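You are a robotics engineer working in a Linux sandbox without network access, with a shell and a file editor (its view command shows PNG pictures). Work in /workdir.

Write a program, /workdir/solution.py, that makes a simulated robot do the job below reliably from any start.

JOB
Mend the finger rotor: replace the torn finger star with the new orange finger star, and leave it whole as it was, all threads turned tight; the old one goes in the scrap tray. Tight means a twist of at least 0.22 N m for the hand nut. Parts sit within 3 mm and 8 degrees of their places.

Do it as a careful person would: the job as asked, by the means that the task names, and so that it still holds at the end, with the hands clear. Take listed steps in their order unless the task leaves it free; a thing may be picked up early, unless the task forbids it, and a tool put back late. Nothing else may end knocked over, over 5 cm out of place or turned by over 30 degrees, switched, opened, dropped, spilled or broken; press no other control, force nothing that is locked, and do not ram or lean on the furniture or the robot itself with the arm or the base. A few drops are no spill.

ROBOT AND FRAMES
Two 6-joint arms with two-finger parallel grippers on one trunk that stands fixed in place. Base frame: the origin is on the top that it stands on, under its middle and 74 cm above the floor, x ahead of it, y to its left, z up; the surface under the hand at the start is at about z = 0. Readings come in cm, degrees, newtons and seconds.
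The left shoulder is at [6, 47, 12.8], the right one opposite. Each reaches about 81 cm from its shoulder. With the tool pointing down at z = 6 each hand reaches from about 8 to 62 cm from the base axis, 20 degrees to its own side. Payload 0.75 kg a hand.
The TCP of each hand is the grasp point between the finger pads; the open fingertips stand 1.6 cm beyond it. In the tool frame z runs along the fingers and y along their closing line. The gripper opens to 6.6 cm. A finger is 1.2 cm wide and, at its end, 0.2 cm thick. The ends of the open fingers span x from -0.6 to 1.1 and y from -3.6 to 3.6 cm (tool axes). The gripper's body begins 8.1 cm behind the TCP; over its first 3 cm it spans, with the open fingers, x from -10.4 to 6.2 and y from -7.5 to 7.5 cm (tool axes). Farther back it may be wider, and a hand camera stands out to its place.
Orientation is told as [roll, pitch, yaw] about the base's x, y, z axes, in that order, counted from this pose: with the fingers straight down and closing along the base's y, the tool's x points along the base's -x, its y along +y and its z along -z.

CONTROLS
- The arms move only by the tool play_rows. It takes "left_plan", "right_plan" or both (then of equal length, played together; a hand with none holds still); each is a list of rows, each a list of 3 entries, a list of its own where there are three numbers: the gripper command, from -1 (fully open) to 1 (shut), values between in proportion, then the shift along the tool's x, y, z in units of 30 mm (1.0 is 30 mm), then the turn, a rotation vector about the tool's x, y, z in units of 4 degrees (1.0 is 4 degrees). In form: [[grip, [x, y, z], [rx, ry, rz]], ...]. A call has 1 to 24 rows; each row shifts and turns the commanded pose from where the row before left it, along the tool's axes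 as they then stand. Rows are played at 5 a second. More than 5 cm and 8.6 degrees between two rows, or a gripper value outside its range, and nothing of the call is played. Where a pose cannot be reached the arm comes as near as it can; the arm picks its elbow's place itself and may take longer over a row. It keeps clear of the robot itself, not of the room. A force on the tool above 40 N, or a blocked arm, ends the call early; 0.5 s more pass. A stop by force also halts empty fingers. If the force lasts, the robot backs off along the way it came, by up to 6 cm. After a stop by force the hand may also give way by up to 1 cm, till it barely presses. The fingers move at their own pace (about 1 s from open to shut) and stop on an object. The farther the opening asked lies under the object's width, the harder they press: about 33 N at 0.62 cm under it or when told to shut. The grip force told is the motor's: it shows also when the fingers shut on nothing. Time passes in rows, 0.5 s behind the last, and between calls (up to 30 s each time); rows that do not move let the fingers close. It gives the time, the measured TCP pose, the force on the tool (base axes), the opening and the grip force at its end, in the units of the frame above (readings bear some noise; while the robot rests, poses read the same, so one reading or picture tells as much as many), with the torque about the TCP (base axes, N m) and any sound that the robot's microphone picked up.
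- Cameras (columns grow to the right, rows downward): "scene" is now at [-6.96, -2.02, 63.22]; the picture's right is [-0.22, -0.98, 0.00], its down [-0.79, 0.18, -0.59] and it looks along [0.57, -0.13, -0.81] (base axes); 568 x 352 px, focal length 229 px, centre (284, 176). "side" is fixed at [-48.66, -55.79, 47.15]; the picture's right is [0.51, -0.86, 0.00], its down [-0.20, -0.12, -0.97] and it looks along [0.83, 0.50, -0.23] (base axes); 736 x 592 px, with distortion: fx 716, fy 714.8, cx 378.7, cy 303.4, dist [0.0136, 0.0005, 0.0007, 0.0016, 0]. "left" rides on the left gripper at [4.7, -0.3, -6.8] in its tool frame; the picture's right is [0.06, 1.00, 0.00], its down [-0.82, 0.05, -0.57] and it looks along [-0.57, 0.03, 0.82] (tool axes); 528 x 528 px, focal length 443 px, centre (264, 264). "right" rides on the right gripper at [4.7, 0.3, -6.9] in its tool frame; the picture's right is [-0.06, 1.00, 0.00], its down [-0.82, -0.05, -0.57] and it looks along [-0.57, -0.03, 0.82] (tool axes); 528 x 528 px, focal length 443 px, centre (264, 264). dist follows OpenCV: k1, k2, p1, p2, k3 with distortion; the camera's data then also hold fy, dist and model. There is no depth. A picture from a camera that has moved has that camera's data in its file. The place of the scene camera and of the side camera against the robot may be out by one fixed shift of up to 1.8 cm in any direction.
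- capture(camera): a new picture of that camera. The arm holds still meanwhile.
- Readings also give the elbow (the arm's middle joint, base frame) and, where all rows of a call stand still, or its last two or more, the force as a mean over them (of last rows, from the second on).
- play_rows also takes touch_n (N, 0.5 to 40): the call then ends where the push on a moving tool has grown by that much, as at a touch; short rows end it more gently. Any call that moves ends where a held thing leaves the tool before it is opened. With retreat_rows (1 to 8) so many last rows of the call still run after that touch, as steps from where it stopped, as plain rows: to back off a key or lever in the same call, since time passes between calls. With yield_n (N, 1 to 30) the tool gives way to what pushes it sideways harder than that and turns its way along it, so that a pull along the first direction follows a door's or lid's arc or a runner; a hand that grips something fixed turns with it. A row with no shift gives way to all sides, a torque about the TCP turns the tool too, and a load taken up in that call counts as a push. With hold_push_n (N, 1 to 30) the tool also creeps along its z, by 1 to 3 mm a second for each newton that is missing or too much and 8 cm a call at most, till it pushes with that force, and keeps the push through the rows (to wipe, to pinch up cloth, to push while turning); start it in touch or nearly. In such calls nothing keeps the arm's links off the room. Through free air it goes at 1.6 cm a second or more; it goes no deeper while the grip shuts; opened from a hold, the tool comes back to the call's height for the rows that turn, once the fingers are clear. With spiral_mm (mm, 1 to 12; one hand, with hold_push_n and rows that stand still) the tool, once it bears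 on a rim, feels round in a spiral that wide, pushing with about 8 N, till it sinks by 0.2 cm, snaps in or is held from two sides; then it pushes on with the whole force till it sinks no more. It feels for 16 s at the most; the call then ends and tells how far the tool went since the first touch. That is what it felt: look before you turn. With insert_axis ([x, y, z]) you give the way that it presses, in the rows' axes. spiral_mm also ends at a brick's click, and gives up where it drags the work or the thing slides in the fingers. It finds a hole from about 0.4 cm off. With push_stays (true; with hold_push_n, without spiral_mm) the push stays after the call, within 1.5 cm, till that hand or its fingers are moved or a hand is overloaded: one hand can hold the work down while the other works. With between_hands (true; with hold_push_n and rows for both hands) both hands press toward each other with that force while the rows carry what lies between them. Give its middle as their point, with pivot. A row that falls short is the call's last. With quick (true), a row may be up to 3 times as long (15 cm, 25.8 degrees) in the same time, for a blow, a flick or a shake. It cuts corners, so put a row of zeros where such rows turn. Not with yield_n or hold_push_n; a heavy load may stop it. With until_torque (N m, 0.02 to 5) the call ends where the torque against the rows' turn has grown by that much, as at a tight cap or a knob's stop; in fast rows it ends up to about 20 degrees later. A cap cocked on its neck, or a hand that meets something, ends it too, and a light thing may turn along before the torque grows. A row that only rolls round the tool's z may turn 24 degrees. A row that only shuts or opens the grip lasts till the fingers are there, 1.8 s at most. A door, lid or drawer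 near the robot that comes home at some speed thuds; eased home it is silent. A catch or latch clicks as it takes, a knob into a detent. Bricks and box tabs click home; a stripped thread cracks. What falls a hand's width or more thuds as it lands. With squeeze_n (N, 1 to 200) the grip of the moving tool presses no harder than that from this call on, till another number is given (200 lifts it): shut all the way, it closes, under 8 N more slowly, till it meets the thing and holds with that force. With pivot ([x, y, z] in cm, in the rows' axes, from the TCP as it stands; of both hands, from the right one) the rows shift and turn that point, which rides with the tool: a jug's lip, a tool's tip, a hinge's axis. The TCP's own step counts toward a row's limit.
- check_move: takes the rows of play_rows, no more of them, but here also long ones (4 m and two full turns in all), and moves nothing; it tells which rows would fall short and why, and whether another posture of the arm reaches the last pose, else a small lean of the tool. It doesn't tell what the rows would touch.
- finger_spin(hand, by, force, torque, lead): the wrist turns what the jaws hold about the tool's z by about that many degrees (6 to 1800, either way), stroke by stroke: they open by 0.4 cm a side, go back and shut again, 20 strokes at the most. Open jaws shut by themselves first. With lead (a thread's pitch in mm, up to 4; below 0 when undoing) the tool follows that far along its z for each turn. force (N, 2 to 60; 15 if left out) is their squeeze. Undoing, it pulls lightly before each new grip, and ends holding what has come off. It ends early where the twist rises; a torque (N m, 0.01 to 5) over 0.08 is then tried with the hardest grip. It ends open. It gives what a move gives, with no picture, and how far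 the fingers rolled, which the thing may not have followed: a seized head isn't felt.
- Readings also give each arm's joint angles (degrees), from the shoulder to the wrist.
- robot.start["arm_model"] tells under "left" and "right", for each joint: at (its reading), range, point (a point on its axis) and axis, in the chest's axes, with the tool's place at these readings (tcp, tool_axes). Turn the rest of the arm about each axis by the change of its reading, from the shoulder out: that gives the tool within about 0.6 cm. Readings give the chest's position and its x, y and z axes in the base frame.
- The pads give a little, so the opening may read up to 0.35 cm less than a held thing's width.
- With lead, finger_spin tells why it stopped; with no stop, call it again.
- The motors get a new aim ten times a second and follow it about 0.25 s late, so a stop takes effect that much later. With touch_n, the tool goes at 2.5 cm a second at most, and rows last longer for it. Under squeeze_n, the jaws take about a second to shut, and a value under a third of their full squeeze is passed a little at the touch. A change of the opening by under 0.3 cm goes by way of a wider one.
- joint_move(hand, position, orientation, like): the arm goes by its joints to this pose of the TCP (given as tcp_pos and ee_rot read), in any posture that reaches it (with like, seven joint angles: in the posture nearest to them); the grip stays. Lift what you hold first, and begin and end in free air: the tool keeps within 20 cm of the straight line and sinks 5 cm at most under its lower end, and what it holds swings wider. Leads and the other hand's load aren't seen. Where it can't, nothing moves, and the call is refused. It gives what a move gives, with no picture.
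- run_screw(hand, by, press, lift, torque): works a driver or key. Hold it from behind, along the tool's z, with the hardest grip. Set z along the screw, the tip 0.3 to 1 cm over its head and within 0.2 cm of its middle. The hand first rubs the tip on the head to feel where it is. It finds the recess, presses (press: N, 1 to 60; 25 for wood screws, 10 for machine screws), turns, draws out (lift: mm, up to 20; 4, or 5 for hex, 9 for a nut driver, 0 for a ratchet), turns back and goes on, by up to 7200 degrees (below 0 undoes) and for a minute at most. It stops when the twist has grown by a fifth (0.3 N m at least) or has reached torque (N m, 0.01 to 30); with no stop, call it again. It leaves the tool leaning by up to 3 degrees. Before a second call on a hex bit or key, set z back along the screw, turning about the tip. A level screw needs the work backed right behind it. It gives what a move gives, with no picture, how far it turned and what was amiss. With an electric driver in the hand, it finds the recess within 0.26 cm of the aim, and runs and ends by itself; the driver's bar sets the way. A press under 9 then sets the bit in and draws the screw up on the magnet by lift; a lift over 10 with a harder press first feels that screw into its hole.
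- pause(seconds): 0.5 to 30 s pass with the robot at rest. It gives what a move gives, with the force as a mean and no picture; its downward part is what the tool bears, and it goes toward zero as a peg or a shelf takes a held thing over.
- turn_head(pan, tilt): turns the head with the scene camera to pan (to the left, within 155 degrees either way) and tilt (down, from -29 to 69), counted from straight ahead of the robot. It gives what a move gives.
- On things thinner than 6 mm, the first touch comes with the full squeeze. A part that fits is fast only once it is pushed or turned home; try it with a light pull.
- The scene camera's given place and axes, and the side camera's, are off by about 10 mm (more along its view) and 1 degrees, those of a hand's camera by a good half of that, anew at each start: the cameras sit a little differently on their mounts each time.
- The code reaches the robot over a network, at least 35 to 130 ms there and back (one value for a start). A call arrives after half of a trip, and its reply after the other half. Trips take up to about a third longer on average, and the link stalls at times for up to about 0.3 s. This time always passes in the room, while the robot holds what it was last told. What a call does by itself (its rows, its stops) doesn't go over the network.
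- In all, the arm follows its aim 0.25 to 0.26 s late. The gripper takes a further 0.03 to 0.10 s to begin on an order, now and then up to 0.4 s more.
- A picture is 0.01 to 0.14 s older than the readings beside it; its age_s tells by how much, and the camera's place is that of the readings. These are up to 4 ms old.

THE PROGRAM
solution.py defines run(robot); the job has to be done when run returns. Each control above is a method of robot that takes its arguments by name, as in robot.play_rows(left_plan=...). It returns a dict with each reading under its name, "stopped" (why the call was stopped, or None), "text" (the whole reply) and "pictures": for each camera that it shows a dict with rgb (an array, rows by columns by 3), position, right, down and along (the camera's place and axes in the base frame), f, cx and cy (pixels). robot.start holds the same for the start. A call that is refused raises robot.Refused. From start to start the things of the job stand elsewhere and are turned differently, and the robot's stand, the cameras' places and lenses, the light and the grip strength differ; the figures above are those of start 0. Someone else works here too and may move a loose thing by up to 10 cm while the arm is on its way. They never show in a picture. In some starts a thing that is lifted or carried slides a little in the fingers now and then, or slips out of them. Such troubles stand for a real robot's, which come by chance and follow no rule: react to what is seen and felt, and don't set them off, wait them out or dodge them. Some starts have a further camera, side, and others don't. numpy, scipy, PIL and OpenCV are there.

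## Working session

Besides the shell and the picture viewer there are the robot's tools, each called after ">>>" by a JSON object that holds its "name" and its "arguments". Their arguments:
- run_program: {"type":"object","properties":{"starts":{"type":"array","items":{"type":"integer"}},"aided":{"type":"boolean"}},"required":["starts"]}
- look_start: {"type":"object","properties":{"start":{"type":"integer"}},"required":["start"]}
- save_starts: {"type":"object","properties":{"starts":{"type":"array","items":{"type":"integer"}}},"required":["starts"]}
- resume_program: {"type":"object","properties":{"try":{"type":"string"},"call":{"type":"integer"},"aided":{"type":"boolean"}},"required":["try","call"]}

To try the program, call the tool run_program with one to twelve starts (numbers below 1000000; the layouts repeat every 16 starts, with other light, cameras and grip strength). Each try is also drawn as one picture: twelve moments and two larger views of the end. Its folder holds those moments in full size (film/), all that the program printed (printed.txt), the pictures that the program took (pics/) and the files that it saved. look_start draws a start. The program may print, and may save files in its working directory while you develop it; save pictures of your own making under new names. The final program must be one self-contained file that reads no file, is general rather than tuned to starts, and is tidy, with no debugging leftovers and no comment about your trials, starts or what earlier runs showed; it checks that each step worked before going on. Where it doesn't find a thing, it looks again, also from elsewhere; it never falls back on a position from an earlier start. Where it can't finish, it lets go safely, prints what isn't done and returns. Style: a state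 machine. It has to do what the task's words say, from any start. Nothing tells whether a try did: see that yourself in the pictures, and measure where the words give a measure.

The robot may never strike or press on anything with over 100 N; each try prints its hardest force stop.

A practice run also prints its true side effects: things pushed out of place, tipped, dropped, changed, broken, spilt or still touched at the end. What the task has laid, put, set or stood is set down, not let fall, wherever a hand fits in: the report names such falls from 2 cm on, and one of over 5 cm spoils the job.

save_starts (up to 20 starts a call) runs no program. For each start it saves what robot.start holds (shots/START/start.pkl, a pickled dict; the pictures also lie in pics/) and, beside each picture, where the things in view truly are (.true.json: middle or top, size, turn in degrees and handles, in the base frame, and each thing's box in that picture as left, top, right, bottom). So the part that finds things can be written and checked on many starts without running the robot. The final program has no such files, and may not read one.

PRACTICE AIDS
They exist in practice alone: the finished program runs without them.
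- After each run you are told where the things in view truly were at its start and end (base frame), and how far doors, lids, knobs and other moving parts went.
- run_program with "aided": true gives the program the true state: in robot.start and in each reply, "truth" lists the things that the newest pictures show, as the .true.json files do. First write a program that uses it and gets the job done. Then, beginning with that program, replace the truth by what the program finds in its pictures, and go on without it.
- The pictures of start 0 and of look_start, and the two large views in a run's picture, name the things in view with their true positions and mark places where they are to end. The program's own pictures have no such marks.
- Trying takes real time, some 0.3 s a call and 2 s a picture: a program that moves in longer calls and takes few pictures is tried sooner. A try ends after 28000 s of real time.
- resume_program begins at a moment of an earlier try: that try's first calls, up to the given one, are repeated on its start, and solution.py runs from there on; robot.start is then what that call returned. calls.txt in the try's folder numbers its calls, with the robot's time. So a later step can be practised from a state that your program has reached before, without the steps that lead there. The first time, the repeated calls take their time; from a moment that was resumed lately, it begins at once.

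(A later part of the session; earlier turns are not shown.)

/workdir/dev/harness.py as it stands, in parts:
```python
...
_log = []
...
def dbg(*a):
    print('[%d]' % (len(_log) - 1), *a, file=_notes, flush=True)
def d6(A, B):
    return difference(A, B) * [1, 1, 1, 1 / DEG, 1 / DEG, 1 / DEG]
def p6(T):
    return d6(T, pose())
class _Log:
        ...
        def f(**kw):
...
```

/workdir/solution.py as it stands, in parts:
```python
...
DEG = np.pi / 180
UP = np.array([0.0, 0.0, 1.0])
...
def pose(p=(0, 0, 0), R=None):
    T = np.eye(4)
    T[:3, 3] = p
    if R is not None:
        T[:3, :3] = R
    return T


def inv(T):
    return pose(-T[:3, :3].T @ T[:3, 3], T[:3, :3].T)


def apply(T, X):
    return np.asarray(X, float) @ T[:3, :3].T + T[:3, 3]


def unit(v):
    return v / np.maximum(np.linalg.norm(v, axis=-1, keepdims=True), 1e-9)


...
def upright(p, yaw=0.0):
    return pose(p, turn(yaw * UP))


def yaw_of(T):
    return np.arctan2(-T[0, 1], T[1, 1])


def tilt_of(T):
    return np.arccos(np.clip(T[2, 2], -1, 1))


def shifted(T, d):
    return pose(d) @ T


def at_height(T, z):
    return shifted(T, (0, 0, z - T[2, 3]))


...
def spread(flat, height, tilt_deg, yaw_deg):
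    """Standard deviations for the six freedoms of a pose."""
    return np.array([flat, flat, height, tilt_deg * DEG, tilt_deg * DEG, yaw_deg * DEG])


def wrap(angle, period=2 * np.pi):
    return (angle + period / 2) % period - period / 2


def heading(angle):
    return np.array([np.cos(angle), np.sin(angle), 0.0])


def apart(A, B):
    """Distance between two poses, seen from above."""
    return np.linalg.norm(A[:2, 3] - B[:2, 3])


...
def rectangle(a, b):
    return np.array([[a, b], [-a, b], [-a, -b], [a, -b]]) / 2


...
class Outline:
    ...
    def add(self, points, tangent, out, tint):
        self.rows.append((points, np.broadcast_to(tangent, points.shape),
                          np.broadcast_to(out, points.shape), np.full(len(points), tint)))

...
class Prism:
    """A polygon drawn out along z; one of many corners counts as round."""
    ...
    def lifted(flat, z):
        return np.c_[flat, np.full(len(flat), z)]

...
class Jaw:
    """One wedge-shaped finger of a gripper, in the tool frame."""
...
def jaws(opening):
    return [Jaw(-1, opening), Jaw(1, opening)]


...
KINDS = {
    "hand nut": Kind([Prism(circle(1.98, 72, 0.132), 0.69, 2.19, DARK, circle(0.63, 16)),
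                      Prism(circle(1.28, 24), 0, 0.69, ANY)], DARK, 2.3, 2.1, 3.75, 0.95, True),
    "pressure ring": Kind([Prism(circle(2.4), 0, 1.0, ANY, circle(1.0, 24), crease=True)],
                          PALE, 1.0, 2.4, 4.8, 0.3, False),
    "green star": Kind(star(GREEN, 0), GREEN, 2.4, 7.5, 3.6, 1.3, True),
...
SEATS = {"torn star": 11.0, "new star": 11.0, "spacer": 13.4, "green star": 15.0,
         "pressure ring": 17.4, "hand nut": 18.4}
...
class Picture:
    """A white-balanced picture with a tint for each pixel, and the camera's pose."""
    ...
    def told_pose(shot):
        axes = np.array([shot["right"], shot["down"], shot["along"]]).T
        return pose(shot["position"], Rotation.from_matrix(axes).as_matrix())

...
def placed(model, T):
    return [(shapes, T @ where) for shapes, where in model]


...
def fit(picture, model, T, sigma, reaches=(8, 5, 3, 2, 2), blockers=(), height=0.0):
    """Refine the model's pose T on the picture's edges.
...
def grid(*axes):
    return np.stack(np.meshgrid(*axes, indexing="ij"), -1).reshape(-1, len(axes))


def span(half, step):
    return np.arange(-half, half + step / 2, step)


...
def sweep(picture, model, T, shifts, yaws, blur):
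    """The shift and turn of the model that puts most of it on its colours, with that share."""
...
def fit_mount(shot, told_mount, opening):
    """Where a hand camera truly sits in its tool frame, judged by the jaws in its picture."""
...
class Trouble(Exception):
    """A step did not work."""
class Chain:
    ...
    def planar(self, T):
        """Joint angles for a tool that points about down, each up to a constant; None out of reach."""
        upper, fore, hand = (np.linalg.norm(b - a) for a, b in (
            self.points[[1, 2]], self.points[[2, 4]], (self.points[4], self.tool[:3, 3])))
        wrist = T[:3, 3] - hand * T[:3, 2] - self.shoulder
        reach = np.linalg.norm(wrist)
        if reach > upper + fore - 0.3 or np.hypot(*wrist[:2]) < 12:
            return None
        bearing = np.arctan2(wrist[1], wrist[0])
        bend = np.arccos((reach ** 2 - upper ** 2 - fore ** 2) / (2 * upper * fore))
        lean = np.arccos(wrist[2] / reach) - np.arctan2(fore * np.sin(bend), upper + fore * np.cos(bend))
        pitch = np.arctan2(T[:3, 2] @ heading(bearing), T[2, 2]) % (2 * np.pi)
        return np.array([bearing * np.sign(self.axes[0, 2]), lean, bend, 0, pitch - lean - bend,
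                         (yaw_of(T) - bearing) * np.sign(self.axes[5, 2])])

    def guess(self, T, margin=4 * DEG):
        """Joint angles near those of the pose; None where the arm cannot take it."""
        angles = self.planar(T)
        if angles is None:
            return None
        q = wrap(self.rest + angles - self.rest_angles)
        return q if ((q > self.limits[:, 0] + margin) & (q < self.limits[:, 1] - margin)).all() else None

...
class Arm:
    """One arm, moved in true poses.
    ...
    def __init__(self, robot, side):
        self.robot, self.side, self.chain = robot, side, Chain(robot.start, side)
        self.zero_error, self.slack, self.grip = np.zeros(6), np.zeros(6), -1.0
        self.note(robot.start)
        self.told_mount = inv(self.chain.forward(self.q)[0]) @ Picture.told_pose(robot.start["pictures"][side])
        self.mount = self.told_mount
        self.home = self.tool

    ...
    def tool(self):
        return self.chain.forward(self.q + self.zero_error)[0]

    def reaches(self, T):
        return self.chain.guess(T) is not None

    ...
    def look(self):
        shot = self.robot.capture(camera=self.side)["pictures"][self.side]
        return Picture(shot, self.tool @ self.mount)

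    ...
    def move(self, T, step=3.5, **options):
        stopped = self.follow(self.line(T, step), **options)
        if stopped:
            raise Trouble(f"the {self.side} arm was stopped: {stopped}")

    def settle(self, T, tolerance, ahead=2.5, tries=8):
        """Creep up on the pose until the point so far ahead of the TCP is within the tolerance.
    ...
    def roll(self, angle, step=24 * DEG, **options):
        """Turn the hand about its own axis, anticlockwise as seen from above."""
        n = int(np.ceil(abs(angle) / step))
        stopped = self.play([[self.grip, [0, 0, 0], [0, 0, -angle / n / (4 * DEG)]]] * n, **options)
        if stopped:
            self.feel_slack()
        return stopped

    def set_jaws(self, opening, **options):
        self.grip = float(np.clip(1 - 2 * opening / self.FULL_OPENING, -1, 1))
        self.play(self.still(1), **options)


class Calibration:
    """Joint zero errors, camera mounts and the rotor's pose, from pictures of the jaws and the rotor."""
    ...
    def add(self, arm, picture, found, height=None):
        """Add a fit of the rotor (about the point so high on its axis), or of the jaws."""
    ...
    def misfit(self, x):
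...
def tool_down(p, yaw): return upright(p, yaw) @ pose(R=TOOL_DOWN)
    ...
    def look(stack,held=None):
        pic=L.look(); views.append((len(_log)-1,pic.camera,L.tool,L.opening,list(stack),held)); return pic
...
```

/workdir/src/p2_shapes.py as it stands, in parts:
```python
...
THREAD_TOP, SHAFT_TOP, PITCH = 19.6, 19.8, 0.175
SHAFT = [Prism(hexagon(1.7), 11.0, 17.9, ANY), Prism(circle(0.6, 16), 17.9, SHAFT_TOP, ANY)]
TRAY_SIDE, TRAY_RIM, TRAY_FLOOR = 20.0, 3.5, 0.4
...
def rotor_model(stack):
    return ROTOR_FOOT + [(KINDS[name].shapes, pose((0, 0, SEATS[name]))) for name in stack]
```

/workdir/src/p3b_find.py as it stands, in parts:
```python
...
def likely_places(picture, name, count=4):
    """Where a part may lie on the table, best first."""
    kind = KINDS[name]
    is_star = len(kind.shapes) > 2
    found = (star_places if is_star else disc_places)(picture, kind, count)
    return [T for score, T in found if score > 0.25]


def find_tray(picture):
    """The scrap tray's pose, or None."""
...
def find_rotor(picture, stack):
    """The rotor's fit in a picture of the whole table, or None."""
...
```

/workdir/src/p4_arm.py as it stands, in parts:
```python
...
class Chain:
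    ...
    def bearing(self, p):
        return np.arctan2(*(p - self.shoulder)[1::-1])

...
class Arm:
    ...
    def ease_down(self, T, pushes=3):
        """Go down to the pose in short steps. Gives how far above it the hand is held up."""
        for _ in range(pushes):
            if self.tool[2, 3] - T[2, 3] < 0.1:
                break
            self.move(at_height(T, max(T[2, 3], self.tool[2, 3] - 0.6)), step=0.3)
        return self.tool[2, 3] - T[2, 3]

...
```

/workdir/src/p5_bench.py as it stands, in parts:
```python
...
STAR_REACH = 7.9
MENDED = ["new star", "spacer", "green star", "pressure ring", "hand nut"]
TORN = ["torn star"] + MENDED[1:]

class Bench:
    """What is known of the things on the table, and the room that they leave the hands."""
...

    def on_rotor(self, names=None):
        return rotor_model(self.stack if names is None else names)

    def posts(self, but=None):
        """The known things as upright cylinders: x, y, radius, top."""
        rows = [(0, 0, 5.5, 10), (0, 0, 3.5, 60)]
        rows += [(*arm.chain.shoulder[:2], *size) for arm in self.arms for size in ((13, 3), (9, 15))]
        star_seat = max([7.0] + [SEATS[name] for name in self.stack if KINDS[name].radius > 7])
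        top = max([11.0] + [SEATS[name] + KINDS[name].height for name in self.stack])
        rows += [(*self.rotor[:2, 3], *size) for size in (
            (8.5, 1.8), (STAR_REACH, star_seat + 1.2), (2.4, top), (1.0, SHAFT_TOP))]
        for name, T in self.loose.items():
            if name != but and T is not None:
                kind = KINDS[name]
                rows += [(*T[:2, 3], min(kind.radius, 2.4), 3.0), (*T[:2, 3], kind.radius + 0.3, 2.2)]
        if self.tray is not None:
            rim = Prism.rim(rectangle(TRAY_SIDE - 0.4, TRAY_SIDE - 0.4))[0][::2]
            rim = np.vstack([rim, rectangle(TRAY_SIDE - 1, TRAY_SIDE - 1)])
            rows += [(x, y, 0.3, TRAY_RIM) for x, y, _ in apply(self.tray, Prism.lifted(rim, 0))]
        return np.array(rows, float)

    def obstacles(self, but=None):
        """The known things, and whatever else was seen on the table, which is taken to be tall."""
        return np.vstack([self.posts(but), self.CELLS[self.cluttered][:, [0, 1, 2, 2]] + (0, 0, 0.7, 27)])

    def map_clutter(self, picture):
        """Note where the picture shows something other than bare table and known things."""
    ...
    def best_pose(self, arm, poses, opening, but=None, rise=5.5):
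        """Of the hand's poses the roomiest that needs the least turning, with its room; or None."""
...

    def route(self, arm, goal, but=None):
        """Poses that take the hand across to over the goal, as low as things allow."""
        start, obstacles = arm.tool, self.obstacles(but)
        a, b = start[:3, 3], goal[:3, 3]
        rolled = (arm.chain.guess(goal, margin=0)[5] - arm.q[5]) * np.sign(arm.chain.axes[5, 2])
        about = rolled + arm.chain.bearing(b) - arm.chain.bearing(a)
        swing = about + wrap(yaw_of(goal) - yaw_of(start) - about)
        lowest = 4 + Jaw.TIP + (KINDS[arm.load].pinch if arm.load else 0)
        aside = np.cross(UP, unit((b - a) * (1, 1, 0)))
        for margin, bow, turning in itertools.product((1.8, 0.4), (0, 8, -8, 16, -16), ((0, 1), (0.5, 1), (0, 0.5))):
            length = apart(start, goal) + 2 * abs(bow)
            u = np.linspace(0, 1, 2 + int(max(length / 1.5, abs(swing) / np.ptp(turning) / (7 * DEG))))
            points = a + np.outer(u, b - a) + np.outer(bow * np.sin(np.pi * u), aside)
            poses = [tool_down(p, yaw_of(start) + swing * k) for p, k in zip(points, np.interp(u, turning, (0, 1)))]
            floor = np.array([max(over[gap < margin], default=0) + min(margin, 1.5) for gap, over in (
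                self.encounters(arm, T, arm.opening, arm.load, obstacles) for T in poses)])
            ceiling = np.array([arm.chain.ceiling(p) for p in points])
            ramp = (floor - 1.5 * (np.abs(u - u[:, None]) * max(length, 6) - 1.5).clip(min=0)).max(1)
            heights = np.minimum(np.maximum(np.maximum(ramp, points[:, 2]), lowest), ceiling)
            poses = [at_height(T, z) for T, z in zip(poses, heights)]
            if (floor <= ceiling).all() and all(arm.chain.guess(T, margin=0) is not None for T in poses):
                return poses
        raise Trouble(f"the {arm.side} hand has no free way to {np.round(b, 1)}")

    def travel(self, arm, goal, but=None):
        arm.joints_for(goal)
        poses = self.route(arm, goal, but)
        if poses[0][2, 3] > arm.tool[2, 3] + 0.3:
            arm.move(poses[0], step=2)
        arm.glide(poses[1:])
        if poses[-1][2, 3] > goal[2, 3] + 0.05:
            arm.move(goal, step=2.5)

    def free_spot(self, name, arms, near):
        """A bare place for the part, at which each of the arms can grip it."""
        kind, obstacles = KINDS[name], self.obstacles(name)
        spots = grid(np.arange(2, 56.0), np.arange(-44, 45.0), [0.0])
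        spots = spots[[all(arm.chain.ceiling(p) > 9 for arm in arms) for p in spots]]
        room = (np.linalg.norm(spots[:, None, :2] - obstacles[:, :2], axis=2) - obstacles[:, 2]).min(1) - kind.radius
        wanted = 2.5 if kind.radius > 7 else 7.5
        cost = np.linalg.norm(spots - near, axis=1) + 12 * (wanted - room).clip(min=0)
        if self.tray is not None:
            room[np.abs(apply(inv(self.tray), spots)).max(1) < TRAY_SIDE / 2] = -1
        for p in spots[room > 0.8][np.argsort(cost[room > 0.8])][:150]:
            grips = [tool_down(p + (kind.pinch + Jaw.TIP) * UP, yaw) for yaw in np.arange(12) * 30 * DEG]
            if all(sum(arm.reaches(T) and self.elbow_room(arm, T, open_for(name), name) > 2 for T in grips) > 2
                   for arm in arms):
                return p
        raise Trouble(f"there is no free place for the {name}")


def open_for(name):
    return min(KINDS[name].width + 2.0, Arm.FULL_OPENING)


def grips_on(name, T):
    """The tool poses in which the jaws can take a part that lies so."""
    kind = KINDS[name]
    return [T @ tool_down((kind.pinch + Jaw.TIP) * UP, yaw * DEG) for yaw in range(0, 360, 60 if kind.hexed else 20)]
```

View /workdir/v/a.png

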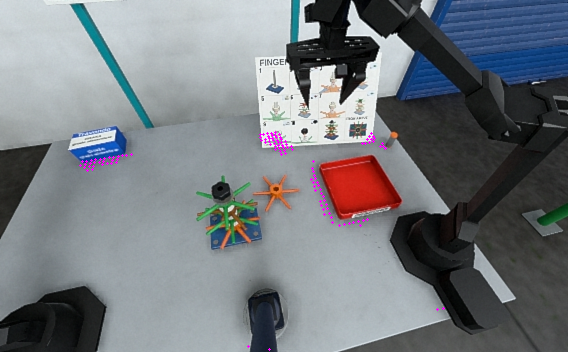

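```bash
cd /workdir && python3 - <<'E'
s=open('src/p5_bench.py').read()
s=s.replace('''        rows += [(*self.rotor[:2, 3], *size) for size in (
            (8.5, 1.8), (STAR_REACH, star_seat + 1.2), (2.4, top), (1.0, SHAFT_TOP))]
''','''        rows += [(*self.rotor[:2, 3], *size) for size in ((STAR_REACH, star_seat + 1.2), (2.4, top), (1.0, SHAFT_TOP))]
        rows += [(x, y, 1.5, 1.8) for x, y, _ in apply(self.rotor, Prism.lifted(rectangle(7.8, 11.7), 0))]
''')
s=s.replace("def route(self, arm, goal, but=None)","def route(self, arm, goal)").replace("start, obstacles = arm.tool, self.obstacles(but)","start, obstacles = arm.tool, self.obstacles()")
s=s.replace("def travel(self, arm, goal, but=None)","def travel(self, arm, goal)").replace("self.route(arm, goal, but)","self.route(arm, goal)")
s=s.replace('''        raise Trouble(f"there is no free place for the {name}")
''','''        return None
''').replace('at which each of the arms can grip it."""','at which each of the arms can grip it; or None."""')
s=s.replace('''    def on_rotor(self, names=None):
        return rotor_model(self.stack if names is None else names)

''','')
open('src/p5_bench.py','w').write(s)
E
cat > src/p6_job.py <<'E'


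# ---------------------------------------------------------------------- job

ROUGH, FINE = spread(0.15, 0.2, 1.0, 1.5), spread(0.07, 0.25, 0.6, 1.0)
STROKE = 300 * DEG
TIGHTENING = 0.4


def measure(picture, name, T, sigma, blockers=()):
    """The fit of a part that lies about so."""
    kind = KINDS[name]
    return max((fit(picture, [(kind.shapes, pose())], T @ upright((0, 0, 0), yaw * DEG), sigma,
                    (14, 10, 7, 5, 3, 2, 2), blockers, kind.height / 2)
                for yaw in ((0, -20, 20) if name == "hand nut" else (0,))), key=lambda found: found.quality)


class Job:
    """The state machine. Each state is a method that gives the next one."""

    def __init__(self, robot):
        self.robot, self.left, self.right = robot, Arm(robot, "left"), Arm(robot, "right")
        self.arms = [self.left, self.right]
        self.bench, self.scene_error = Bench(self.arms), pose()
        self.arm = self.part = None
        self.scrapped = self.tight = False
        self.nut_threaded, self.troubles = True, 0

    def run(self):
        state = self.survey
        while state:
            dbg('STATE', state.__name__, self.part, self.arm and self.arm.side)  #D
            try:
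                state = state()
            except (Trouble, self.robot.Refused) as trouble:
                print(f"{state.__name__}: {trouble}")
                dbg('TROUBLE', trouble)  #D
                self.troubles += 1
                state = self.recover if self.troubles < 6 else None

    # ---- seeing

    def overview(self):
        shot = self.robot.capture(camera="scene")["pictures"]["scene"]
        return Picture(shot, self.scene_error @ Picture.told_pose(shot))

    def sight_rotor(self, arm, picture):
        """The rotor's pose as this hand sees it."""
        bench = self.bench
        found = fit(picture, rotor_model(bench.stack), bench.rotor, spread(0.1, 0.1, 0.2, 0.3),
                    blockers=arm.blockers + [(SHAFT, bench.rotor)], height=17)
        dbg('rotor q %.2f' % found.quality, found.count, d6(found.pose @ pose(19 * UP), bench.rotor @ pose(19 * UP)))  #D
        return found.pose if found.quality > 0.5 else bench.rotor

    def sight_on_shaft(self, arm, picture, name, heights):
        """The fit of a part on the shaft, at about one of the heights."""
        blockers = arm.jaws + [(SHAFT, self.bench.rotor)]
        found = max((measure(picture, name, self.bench.rotor @ pose(z * UP), spread(0.1, 0.4, 2, 4), blockers)
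                     for z in heights), key=lambda found: found.quality)
        dbg('on shaft', name, 'q %.2f' % found.quality, found.count, d6(found.pose, self.bench.rotor))  #D
        return found if found.quality > 0.45 else None

    def sight_on_table(self, arm, name, expected):
        """The part's pose in a new picture of this hand, or None."""
        bench, picture = self.bench, arm.look()
        blockers = arm.jaws + placed(rotor_model(bench.stack), bench.rotor) + [(SHAFT, bench.rotor)]
        others = [T for other, T in bench.loose.items() if other != name and T is not None] + [bench.rotor]
        places = [expected] + [T for T in likely_places(picture, name, 2) if min(apart(T, S) for S in others) > 3]
        fits = [measure(picture, name, T, spread(0.6, 0.15, 1, 6), blockers) for T in places]
        found = max(fits, key=lambda found: found.quality * min(found.count, 40))
        dbg('on table', name, ['%.2f/%d' % (f.quality, f.count) for f in fits], p6(found.pose), tr(name))  #D
        return found.pose if found.quality > 0.4 and found.count > 30 else None

    def check_load(self, arm):
        """See how the load sits in the jaws. Gives the picture."""
        name = arm.load
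        if abs(arm.opening - KINDS[name].width) > 0.7:
            raise Trouble(f"the {name} is not in the jaws")
        picture = arm.look()
        found = measure(picture, name, arm.tool @ arm.in_hand, spread(0.3, 0.3, 3, 3),
                        arm.jaws + [(SHAFT, self.bench.rotor)])
        dbg('in hand', name, 'q %.2f' % found.quality, found.count, d6(found.pose, arm.tool @ arm.in_hand), 'tilt %.1f' % (tilt_of(found.pose) / DEG), tr(name))  #D
        if found.quality < 0.3:
            raise Trouble(f"the {name} is not seen in the jaws")
        arm.in_hand = inv(arm.tool) @ found.pose
        return picture

    # ---- handling

    def rest(self, arm):
        T = tool_down(at_height(pose(arm.chain.shoulder + (24, 0, 0)), 28)[:3, 3], 0)
        if apart(arm.tool, T) > 2:
            self.bench.travel(arm, T)

    def use(self, arm):
        """Have this arm work, and the other one stand aside."""
        self.arm = arm
        self.rest(self.right if arm is self.left else self.left)
        return arm

    def over_shaft(self, arm, poses):
        """Of the hand's poses the one that needs the least turning."""
        return min((T for T in poses if arm.reaches(T)), key=lambda T: abs(arm.chain.guess(T)[5] - arm.q[5] / 2))

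    def close_on(self, arm, name, T, grip):
        """Go down round the part, which lies at T, and grip it."""
        arm.move(grip, step=1.2)
        arm.settle(grip, ROUGH, ahead=Jaw.TIP)
        arm.set_jaws(0)
        if abs(arm.opening - KINDS[name].width) > 0.7:
            arm.set_jaws(open_for(name))
            raise Trouble(f"the jaws missed the {name}")
        arm.load, arm.in_hand = name, inv(arm.tool) @ T

    def let_go(self, arm):
        name, T = arm.load, arm.tool @ arm.in_hand
        arm.set_jaws(open_for(name))
        arm.load = None
        return T

    def lift_off_shaft(self, arm):
        rise = SHAFT_TOP + 1.5 - (arm.tool @ arm.in_hand)[2, 3]
        arm.move(shifted(arm.tool, rise * UP), step=0.9)
        self.check_load(arm)

    def set_down(self, arm, p, face=None):
        """Carry the load to the point and stand it there. Gives its pose."""
        bench, name = self.bench, arm.load
        carried = arm.tool @ arm.in_hand
        poses = [upright(p, yaw_of(carried) + yaw * DEG) @ inv(arm.in_hand) for yaw in range(0, 360, 15)]
        _, T = bench.best_pose(arm, poses, open_for(name))
        if T is None:
            raise Trouble(f"the {arm.side} hand cannot set the {name} down")
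        place = T @ arm.in_hand
        bench.travel(arm, shifted(T, 4.2 * UP))
        self.check_load(arm)
        T = place @ inv(arm.in_hand)
        arm.move(shifted(T, 0.5 * UP), step=1.0)
        if arm.ease_down(T) > 0.8:
            raise Trouble(f"something is in the way of the {name}")
        place = self.let_go(arm)
        arm.move(shifted(T, 5.5 * UP), step=2)
        found = self.sight_on_table(arm, name, place)
        bench.loose[name] = found
        if found is None:
            raise Trouble(f"the {name} is not where it was set down")
        return found

    def offer_to_shaft(self, arm):
        """Bring the load in line over the shaft. Gives the hand's pose that seats it."""
        bench, name = self.bench, arm.load
        kind, seat = KINDS[name], pose(SEATS[name] * UP)
        above = (SHAFT_TOP + 1.5 - SEATS[name]) * UP
        poses = [shifted(bench.rotor @ seat @ upright((0, 0, 0), yaw * DEG) @ inv(arm.in_hand), above)
                 for yaw in range(0, 360, 60)]
        T = self.over_shaft(arm, poses)
        if name == "hand nut":
            T = max((T for T in poses if arm.reaches(T)), key=lambda T: arm.chain.guess(T)[5])
        turned = inv(bench.rotor @ seat) @ shifted(T, -above) @ arm.in_hand
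        bench.travel(arm, T)
        rotor = self.sight_rotor(arm, self.check_load(arm))
        T = rotor @ seat @ turned @ inv(arm.in_hand)
        near = shifted(T, above - 1.0 * UP)
        arm.move(near, step=0.6)
        arm.settle(near, FINE, ahead=Jaw.TIP + kind.pinch + 0.5)
        dbg('offered', d6(arm.tool @ arm.in_hand, rotor))  #D
        return T

    def nut_height(self, arm):
        return (arm.tool @ arm.in_hand)[2, 3]

    def comes_off(self, arm):
        """Try the nut with a light pull."""
        held = arm.tool
        arm.move(shifted(held, 0.6 * UP))
        if arm.tool[2, 3] - held[2, 3] > 0.25:
            return True
        arm.move(held)
        return False

    def regrip_nut(self, arm, back):
        """Open, turn the hand back and grip the nut again."""
        rotor = self.bench.rotor
        nut = self.let_go(arm)
        nut = upright((*rotor[:2, 3], nut[2, 3]), yaw_of(nut))
        arm.roll(back)
        grip = tool_down(nut[:3, 3] + (KINDS["hand nut"].pinch + Jaw.TIP) * UP, yaw_of(arm.tool))
        arm.settle(grip, FINE, ahead=Jaw.TIP, tries=4)
        arm.set_jaws(0)
        if abs(arm.opening - KINDS["hand nut"].width) > 0.7:
            raise Trouble("the jaws missed the hand nut")
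        arm.load, arm.in_hand = "hand nut", inv(arm.tool) @ nut

    # ---- states

    def survey(self):
        """Find the rotor in a picture of the whole table."""
        for pan, tilt in ((0, 60), (-20, 55), (20, 55)):
            self.robot.turn_head(pan=pan, tilt=tilt)
            found = find_rotor(self.overview(), self.bench.stack)
            if found:
                self.bench.rotor = upright((*found.pose[:2, 3], 0), yaw_of(found.pose))
                self.robot.turn_head(pan=0, tilt=60)
                return self.calibrate
        raise Trouble("the rotor is not in sight")

    def calibrate(self):
        """Learn the arms' and cameras' errors from views of the jaws and of the rotor."""
        bench = self.bench
        calibration, model = Calibration(self.arms, bench.rotor), rotor_model(bench.stack)
        # distance from the rotor, height, and heading against the arm's own
        tours = ((self.right, ((16, 25, 0), (22, 11, 10), (11, 24.5, -45), (11, 24.5, 50))),
                 (self.left, ((16, 25, 0), (22, 11, -20), (7, 25, -80), (5, 24.5, 95), (6, 25, 7))))
        for arm, tour in tours:
            shot = self.robot.start["pictures"][arm.side]
            found = fit_mount(shot, arm.told_mount, self.robot.start[arm.side + "_width"])
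            if found.quality < 0.5:
                raise Trouble(f"the {arm.side} jaws are not seen")
            calibration.add(arm, Picture(shot, arm.told_mount), found)
            self.use(arm)
            seen = 0
            for distance, height, aside in tour:
                yaw = arm.chain.bearing(bench.rotor[:3, 3]) + aside * DEG
                T = tool_down(bench.rotor[:3, 3] - distance * heading(yaw) + height * UP, yaw)
                if not arm.reaches(T) or (height < 22 and not seen):
                    continue
                bench.travel(arm, T)
                picture, T = arm.look(), bench.rotor
                if not seen:
                    T = sweep(picture, model, T, grid(span(6, 0.5), span(6, 0.5), span(2, 2)), span(12, 4) * DEG, 3)[1]
                found = fit(picture, model, T, spread(2, 2, 4, 6), (20, 14, 10, 7, 5, 3, 2, 2), arm.jaws, 12)
                dbg('view q %.2f' % found.quality, found.count, d6(found.pose, bench.rotor))  #D
                if found.quality > 0.6:
                    calibration.add(arm, picture, found, 12)
                    bench.rotor, seen = calibration.rotor, seen + 1
            if seen < 3:
                raise Trouble(f"the {arm.side} hand does not see the rotor well")
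        dbg('cal', p6(bench.rotor), [(a.zero_error / DEG, d6(a.mount, a.told_mount)) for a in self.arms], 'misfit %.1f' % np.abs(calibration.misfit(calibration.x)).max())  #D
        return self.map_table

    def map_table(self):
        """Find the new star, the tray and whatever else stands about."""
        bench = self.bench
        for arm in self.arms:
            self.rest(arm)
        picture = self.overview()
        rough = find_rotor(picture, bench.stack)
        if rough is None:
            raise Trouble("the rotor is not in sight")
        found = fit(picture, rotor_model(bench.stack), upright(rough.pose[:3, 3], yaw_of(bench.rotor)),
                    spread(1.5, 1.5, 1, 1), (3, 2, 2), height=8)
        correction = bench.rotor @ inv(found.pose)
        self.scene_error, picture.camera = correction @ self.scene_error, correction @ picture.camera
        bench.tray = find_tray(picture)
        bench.loose["new star"] = next((T for T in likely_places(picture, "new star") if apart(T, bench.rotor) > 10), None)
        bench.map_clutter(picture)
        dbg('map', p6(bench.tray), p6(bench.loose['new star']), tr('new star'))  #D
        return self.choose

    def choose(self):
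        """Decide which part is next."""
        bench = self.bench
        if "torn star" in bench.stack:
            self.part = bench.stack[-1]
            return self.unscrew if self.part == "hand nut" and self.nut_threaded else self.take_off
        torn = bench.loose.get("torn star")
        if not self.scrapped and (bench.stack or torn is None or self.grip_for(self.right, "torn star") is not None):
            self.part = "torn star"
        elif bench.stack != MENDED:
            self.part = MENDED[len(bench.stack)]
        else:
            return self.finish if self.tight else self.tighten
        return self.search if bench.loose[self.part] is None else self.pick_up

    def grip_for(self, arm, name):
        room, grip = self.bench.best_pose(arm, grips_on(name, self.bench.loose[name]), open_for(name), name)
        return grip if room > 0.3 else None

    def grip_on_shaft(self, name, heights, choose):
        arm, bench = self.use(self.left), self.bench
        arm.set_jaws(open_for(name))
        above = (SHAFT_TOP + 4.7) * UP
        bench.travel(arm, choose([at_height(T, above[2]) for T in grips_on(name, bench.rotor)]))
        picture = arm.look()
        rotor, found = self.sight_rotor(arm, picture), self.sight_on_shaft(arm, picture, name, heights)
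        if found is None:
            raise Trouble(f"the {name} is not seen on the shaft")
        T = upright((*rotor[:2, 3], found.pose[2, 3]), yaw_of(found.pose))
        grip = tool_down(T[:3, 3] + (KINDS[name].pinch + Jaw.TIP) * UP, yaw_of(arm.tool))
        if KINDS[name].radius > 7:
            grip = min(grips_on(name, T), key=lambda grip: abs(wrap(yaw_of(grip) - yaw_of(arm.tool))))
        self.close_on(arm, name, T, grip)
        return arm

    def unscrew(self):
        """Turn the nut stroke by stroke till it comes off."""
        arm = self.left
        self.grip_on_shaft("hand nut", (18.4, 19.0, 19.6),
                           lambda poses: min((T for T in poses if arm.reaches(T)), key=lambda T: arm.chain.guess(T)[5]))
        for _ in range(14):
            arm.roll(min(STROKE, arm.chain.limits[5, 1] - 8 * DEG - arm.q[5]))
            dbg('nut at %.2f' % self.nut_height(arm))  #D
            if self.comes_off(arm):
                self.nut_threaded = False
                self.bench.stack.pop()
                self.lift_off_shaft(arm)
                return self.deliver
            self.regrip_nut(arm, -STROKE)
        raise Trouble("the hand nut does not come off")

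    def take_off(self):
        """Draw the top part off the shaft."""
        arm = self.grip_on_shaft(self.part, (SEATS[self.part],), lambda poses: self.over_shaft(self.left, poses))
        self.bench.stack.pop()
        self.lift_off_shaft(arm)
        return self.deliver

    def pick_up(self):
        """Take the part from the table, looking again on the way."""
        bench, name = self.bench, self.part
        arms = self.arms[::-1] if name == "torn star" else self.arms
        arm = next((arm for arm in arms if self.grip_for(arm, name) is not None), None)
        if arm is None:
            raise Trouble(f"no hand can get at the {name}")
        self.use(arm).set_jaws(open_for(name))
        for rise in (5.5, 2.6):
            expected, grip = bench.loose[name], self.grip_for(arm, name)
            if grip is None:
                return self.pick_up
            if rise > 3:
                bench.travel(arm, shifted(grip, rise * UP))
            else:
                arm.move(shifted(grip, rise * UP), step=1.5)
            bench.loose[name] = T = self.sight_on_table(arm, name, expected)
            if T is None:
                return self.search
            if apart(T, expected) > 1.5:
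                return self.pick_up
        self.close_on(arm, name, T, min(grips_on(name, T), key=lambda grip: abs(wrap(yaw_of(grip) - yaw_of(arm.tool)))))
        del bench.loose[name]
        lacking = STAR_REACH + KINDS[name].radius + 0.6 - apart(T, bench.rotor)
        if lacking > 0:
            arm.move(shifted(arm.tool, 0.9 * UP), step=0.5)
            arm.move(shifted(arm.tool, lacking * unit((T - bench.rotor)[:3, 3] * (1, 1, 0))), step=0.8)
        arm.move(shifted(arm.tool, 3.5 * UP), step=1.2)
        self.check_load(arm)
        return self.deliver

    def deliver(self):
        """Decide where the part in the hand goes."""
        if self.part == "torn star":
            return self.scrap if self.arm is self.right else self.hand_over
        if self.arm is self.right:
            return self.hand_over
        if "torn star" in self.bench.stack:
            return self.park
        return self.screw_on if self.part == "hand nut" else self.mount

    def park(self):
        bench, arm = self.bench, self.arm
        toward = unit((arm.chain.shoulder + (24, 0, 0) - bench.rotor[:3, 3]) * (1, 1, 0))
        spot = bench.free_spot(self.part, [arm], bench.rotor[:3, 3] + 14 * toward)
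        if spot is None:
            raise Trouble(f"there is no free place for the {self.part}")
        self.set_down(arm, spot)
        return self.choose

    def hand_over(self):
        """Stand the part where the other hand can take it."""
        spot = self.bench.free_spot(self.part, self.arms, at_height(self.arm.tool, 0)[:3, 3])
        if spot is None:
            return self.park
        self.set_down(self.arm, spot)
        return self.choose

    def scrap(self):
        """Lay the torn star in the tray."""
        bench, arm = self.bench, self.arm
        T = self.set_down(arm, bench.tray[:3, 3] + TRAY_FLOOR * UP)
        self.scrapped = True
        return self.choose

    def mount(self):
        """Slide the part down the shaft to its seat."""
        bench, arm, name = self.bench, self.arm, self.part
        T = self.offer_to_shaft(arm)
        arm.move(shifted(T, 0.4 * UP), step=0.5)
        held_up = arm.ease_down(T)
        dbg('held up %.2f' % held_up)  #D
        if held_up > 0.3:
            raise Trouble(f"the {name} does not go down to its seat")
        self.let_go(arm)
        arm.move(at_height(T, SHAFT_TOP + 4.2), step=2)
        found = self.sight_on_shaft(arm, arm.look(), name, (SEATS[name],))
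        if found is None or abs(found.pose[2, 3] - SEATS[name]) > 0.25:
            raise Trouble(f"the {name} is not on its seat")
        bench.stack.append(name)
        return self.choose

    def screw_on(self):
        """Start the nut on its thread."""
        arm = self.arm
        T = self.offer_to_shaft(arm)
        start = shifted(T, (THREAD_TOP - SEATS["hand nut"]) * UP)
        arm.move(shifted(start, -0.1 * UP), step=0.2)
        dbg('nut at %.2f' % self.nut_height(arm), d6(arm.tool @ arm.in_hand, self.bench.rotor))  #D
        arm.move(at_height(start, arm.tool[2, 3] - 0.25), step=0.15)
        dbg('nut at %.2f' % self.nut_height(arm), d6(arm.tool @ arm.in_hand, self.bench.rotor))  #D
        arm.look()  #D
        arm.roll(-min(STROKE, arm.q[5] - arm.chain.limits[5, 0] - 8 * DEG), step=12 * DEG)
        dbg('nut at %.2f' % self.nut_height(arm), d6(arm.tool @ arm.in_hand, self.bench.rotor))  #D
        arm.look(); dbg(tr('hand nut'))  #D
        if self.comes_off(arm):
            raise Trouble("the hand nut has not taken its thread")
        self.bench.stack.append("hand nut")
        return self.tighten

    def tighten(self):
        arm = self.arm
        for k in range(12):
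            self.regrip_nut(arm, STROKE)
            if self.nut_height(arm) < 18.4 + .3:
                break
            arm.roll(-STROKE)
            arm.look(); dbg('nut at %.2f' % self.nut_height(arm), tr('hand nut'))  #D
        for j in range(4):
            for k in range(10):
                stopped = arm.roll(-30 * DEG, step=3 * DEG, until_torque=0.12)
                if stopped:
                    break
            arm.look(); dbg('nut at %.2f' % self.nut_height(arm), tr('hand nut'))  #D
            if stopped: break
            self.regrip_nut(arm, STROKE)
        if arm.q[5] < -90 * DEG: self.regrip_nut(arm, STROKE / 2)
        for k in range(40):
            arm.roll(-2 * DEG)
            if k % 5 == 0: arm.look(); dbg(tr('hand nut'))  #D
        self.tight = True
        return self.finish

    def search(self):
        raise Trouble("lost")

    def recover(self):
        for arm in self.arms: arm.look()  #D
        self.overview()  #D
        return None

    def finish(self):
        if self.left.load: self.let_go(self.left)
        self.rest(self.left)


def run(robot):
    Job(robot).run()
E
cat >> dev/harness.py <<'E'
def tr(name):
    n = {'new star': 'orange finger star', 'green star': 'green finger star', 'torn star': 'torn finger star'}.get(name, name)
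    return [(t['centre'], t['yaw'], t['tilt']) for t in _log[-1][2].get('truth', []) if t['name'] == n and not (abs(t['centre'][0] - 23.5) < .2 and t['centre'][2] < 10.5 and t['centre'][2] > 4)]
E
cat > dev/build.sh <<'E'
#!/bin/bash
# dev/build.sh [run call]  : development build, optionally replaying an earlier run
cd /workdir; (cat src/p*.py; [ -n "$1" ] && echo "REPLAY=('$1',$2)"; cat dev/harness.py) > solution.py; python3 -m py_compile solution.py
E
chmod +x dev/build.sh; ls src; dev/build.sh; grep -n '^# ---' solution.py
```

```text
p1_geom.py
p2_shapes.py
p3_vision.py
p3b_find.py
p4_arm.py
p5_bench.py
p6_job.py
15:# ---------------------------------------------------------------- geometry
100:# ------------------------------------------------------------------ shapes
307:# ------------------------------------------------------------------ vision
499:# ------------------------------------------------------------------ finders
615:# -------------------------------------------------------------------- arms
904:# -------------------------------------------------------------------- bench
1049:# ---------------------------------------------------------------------- job
```

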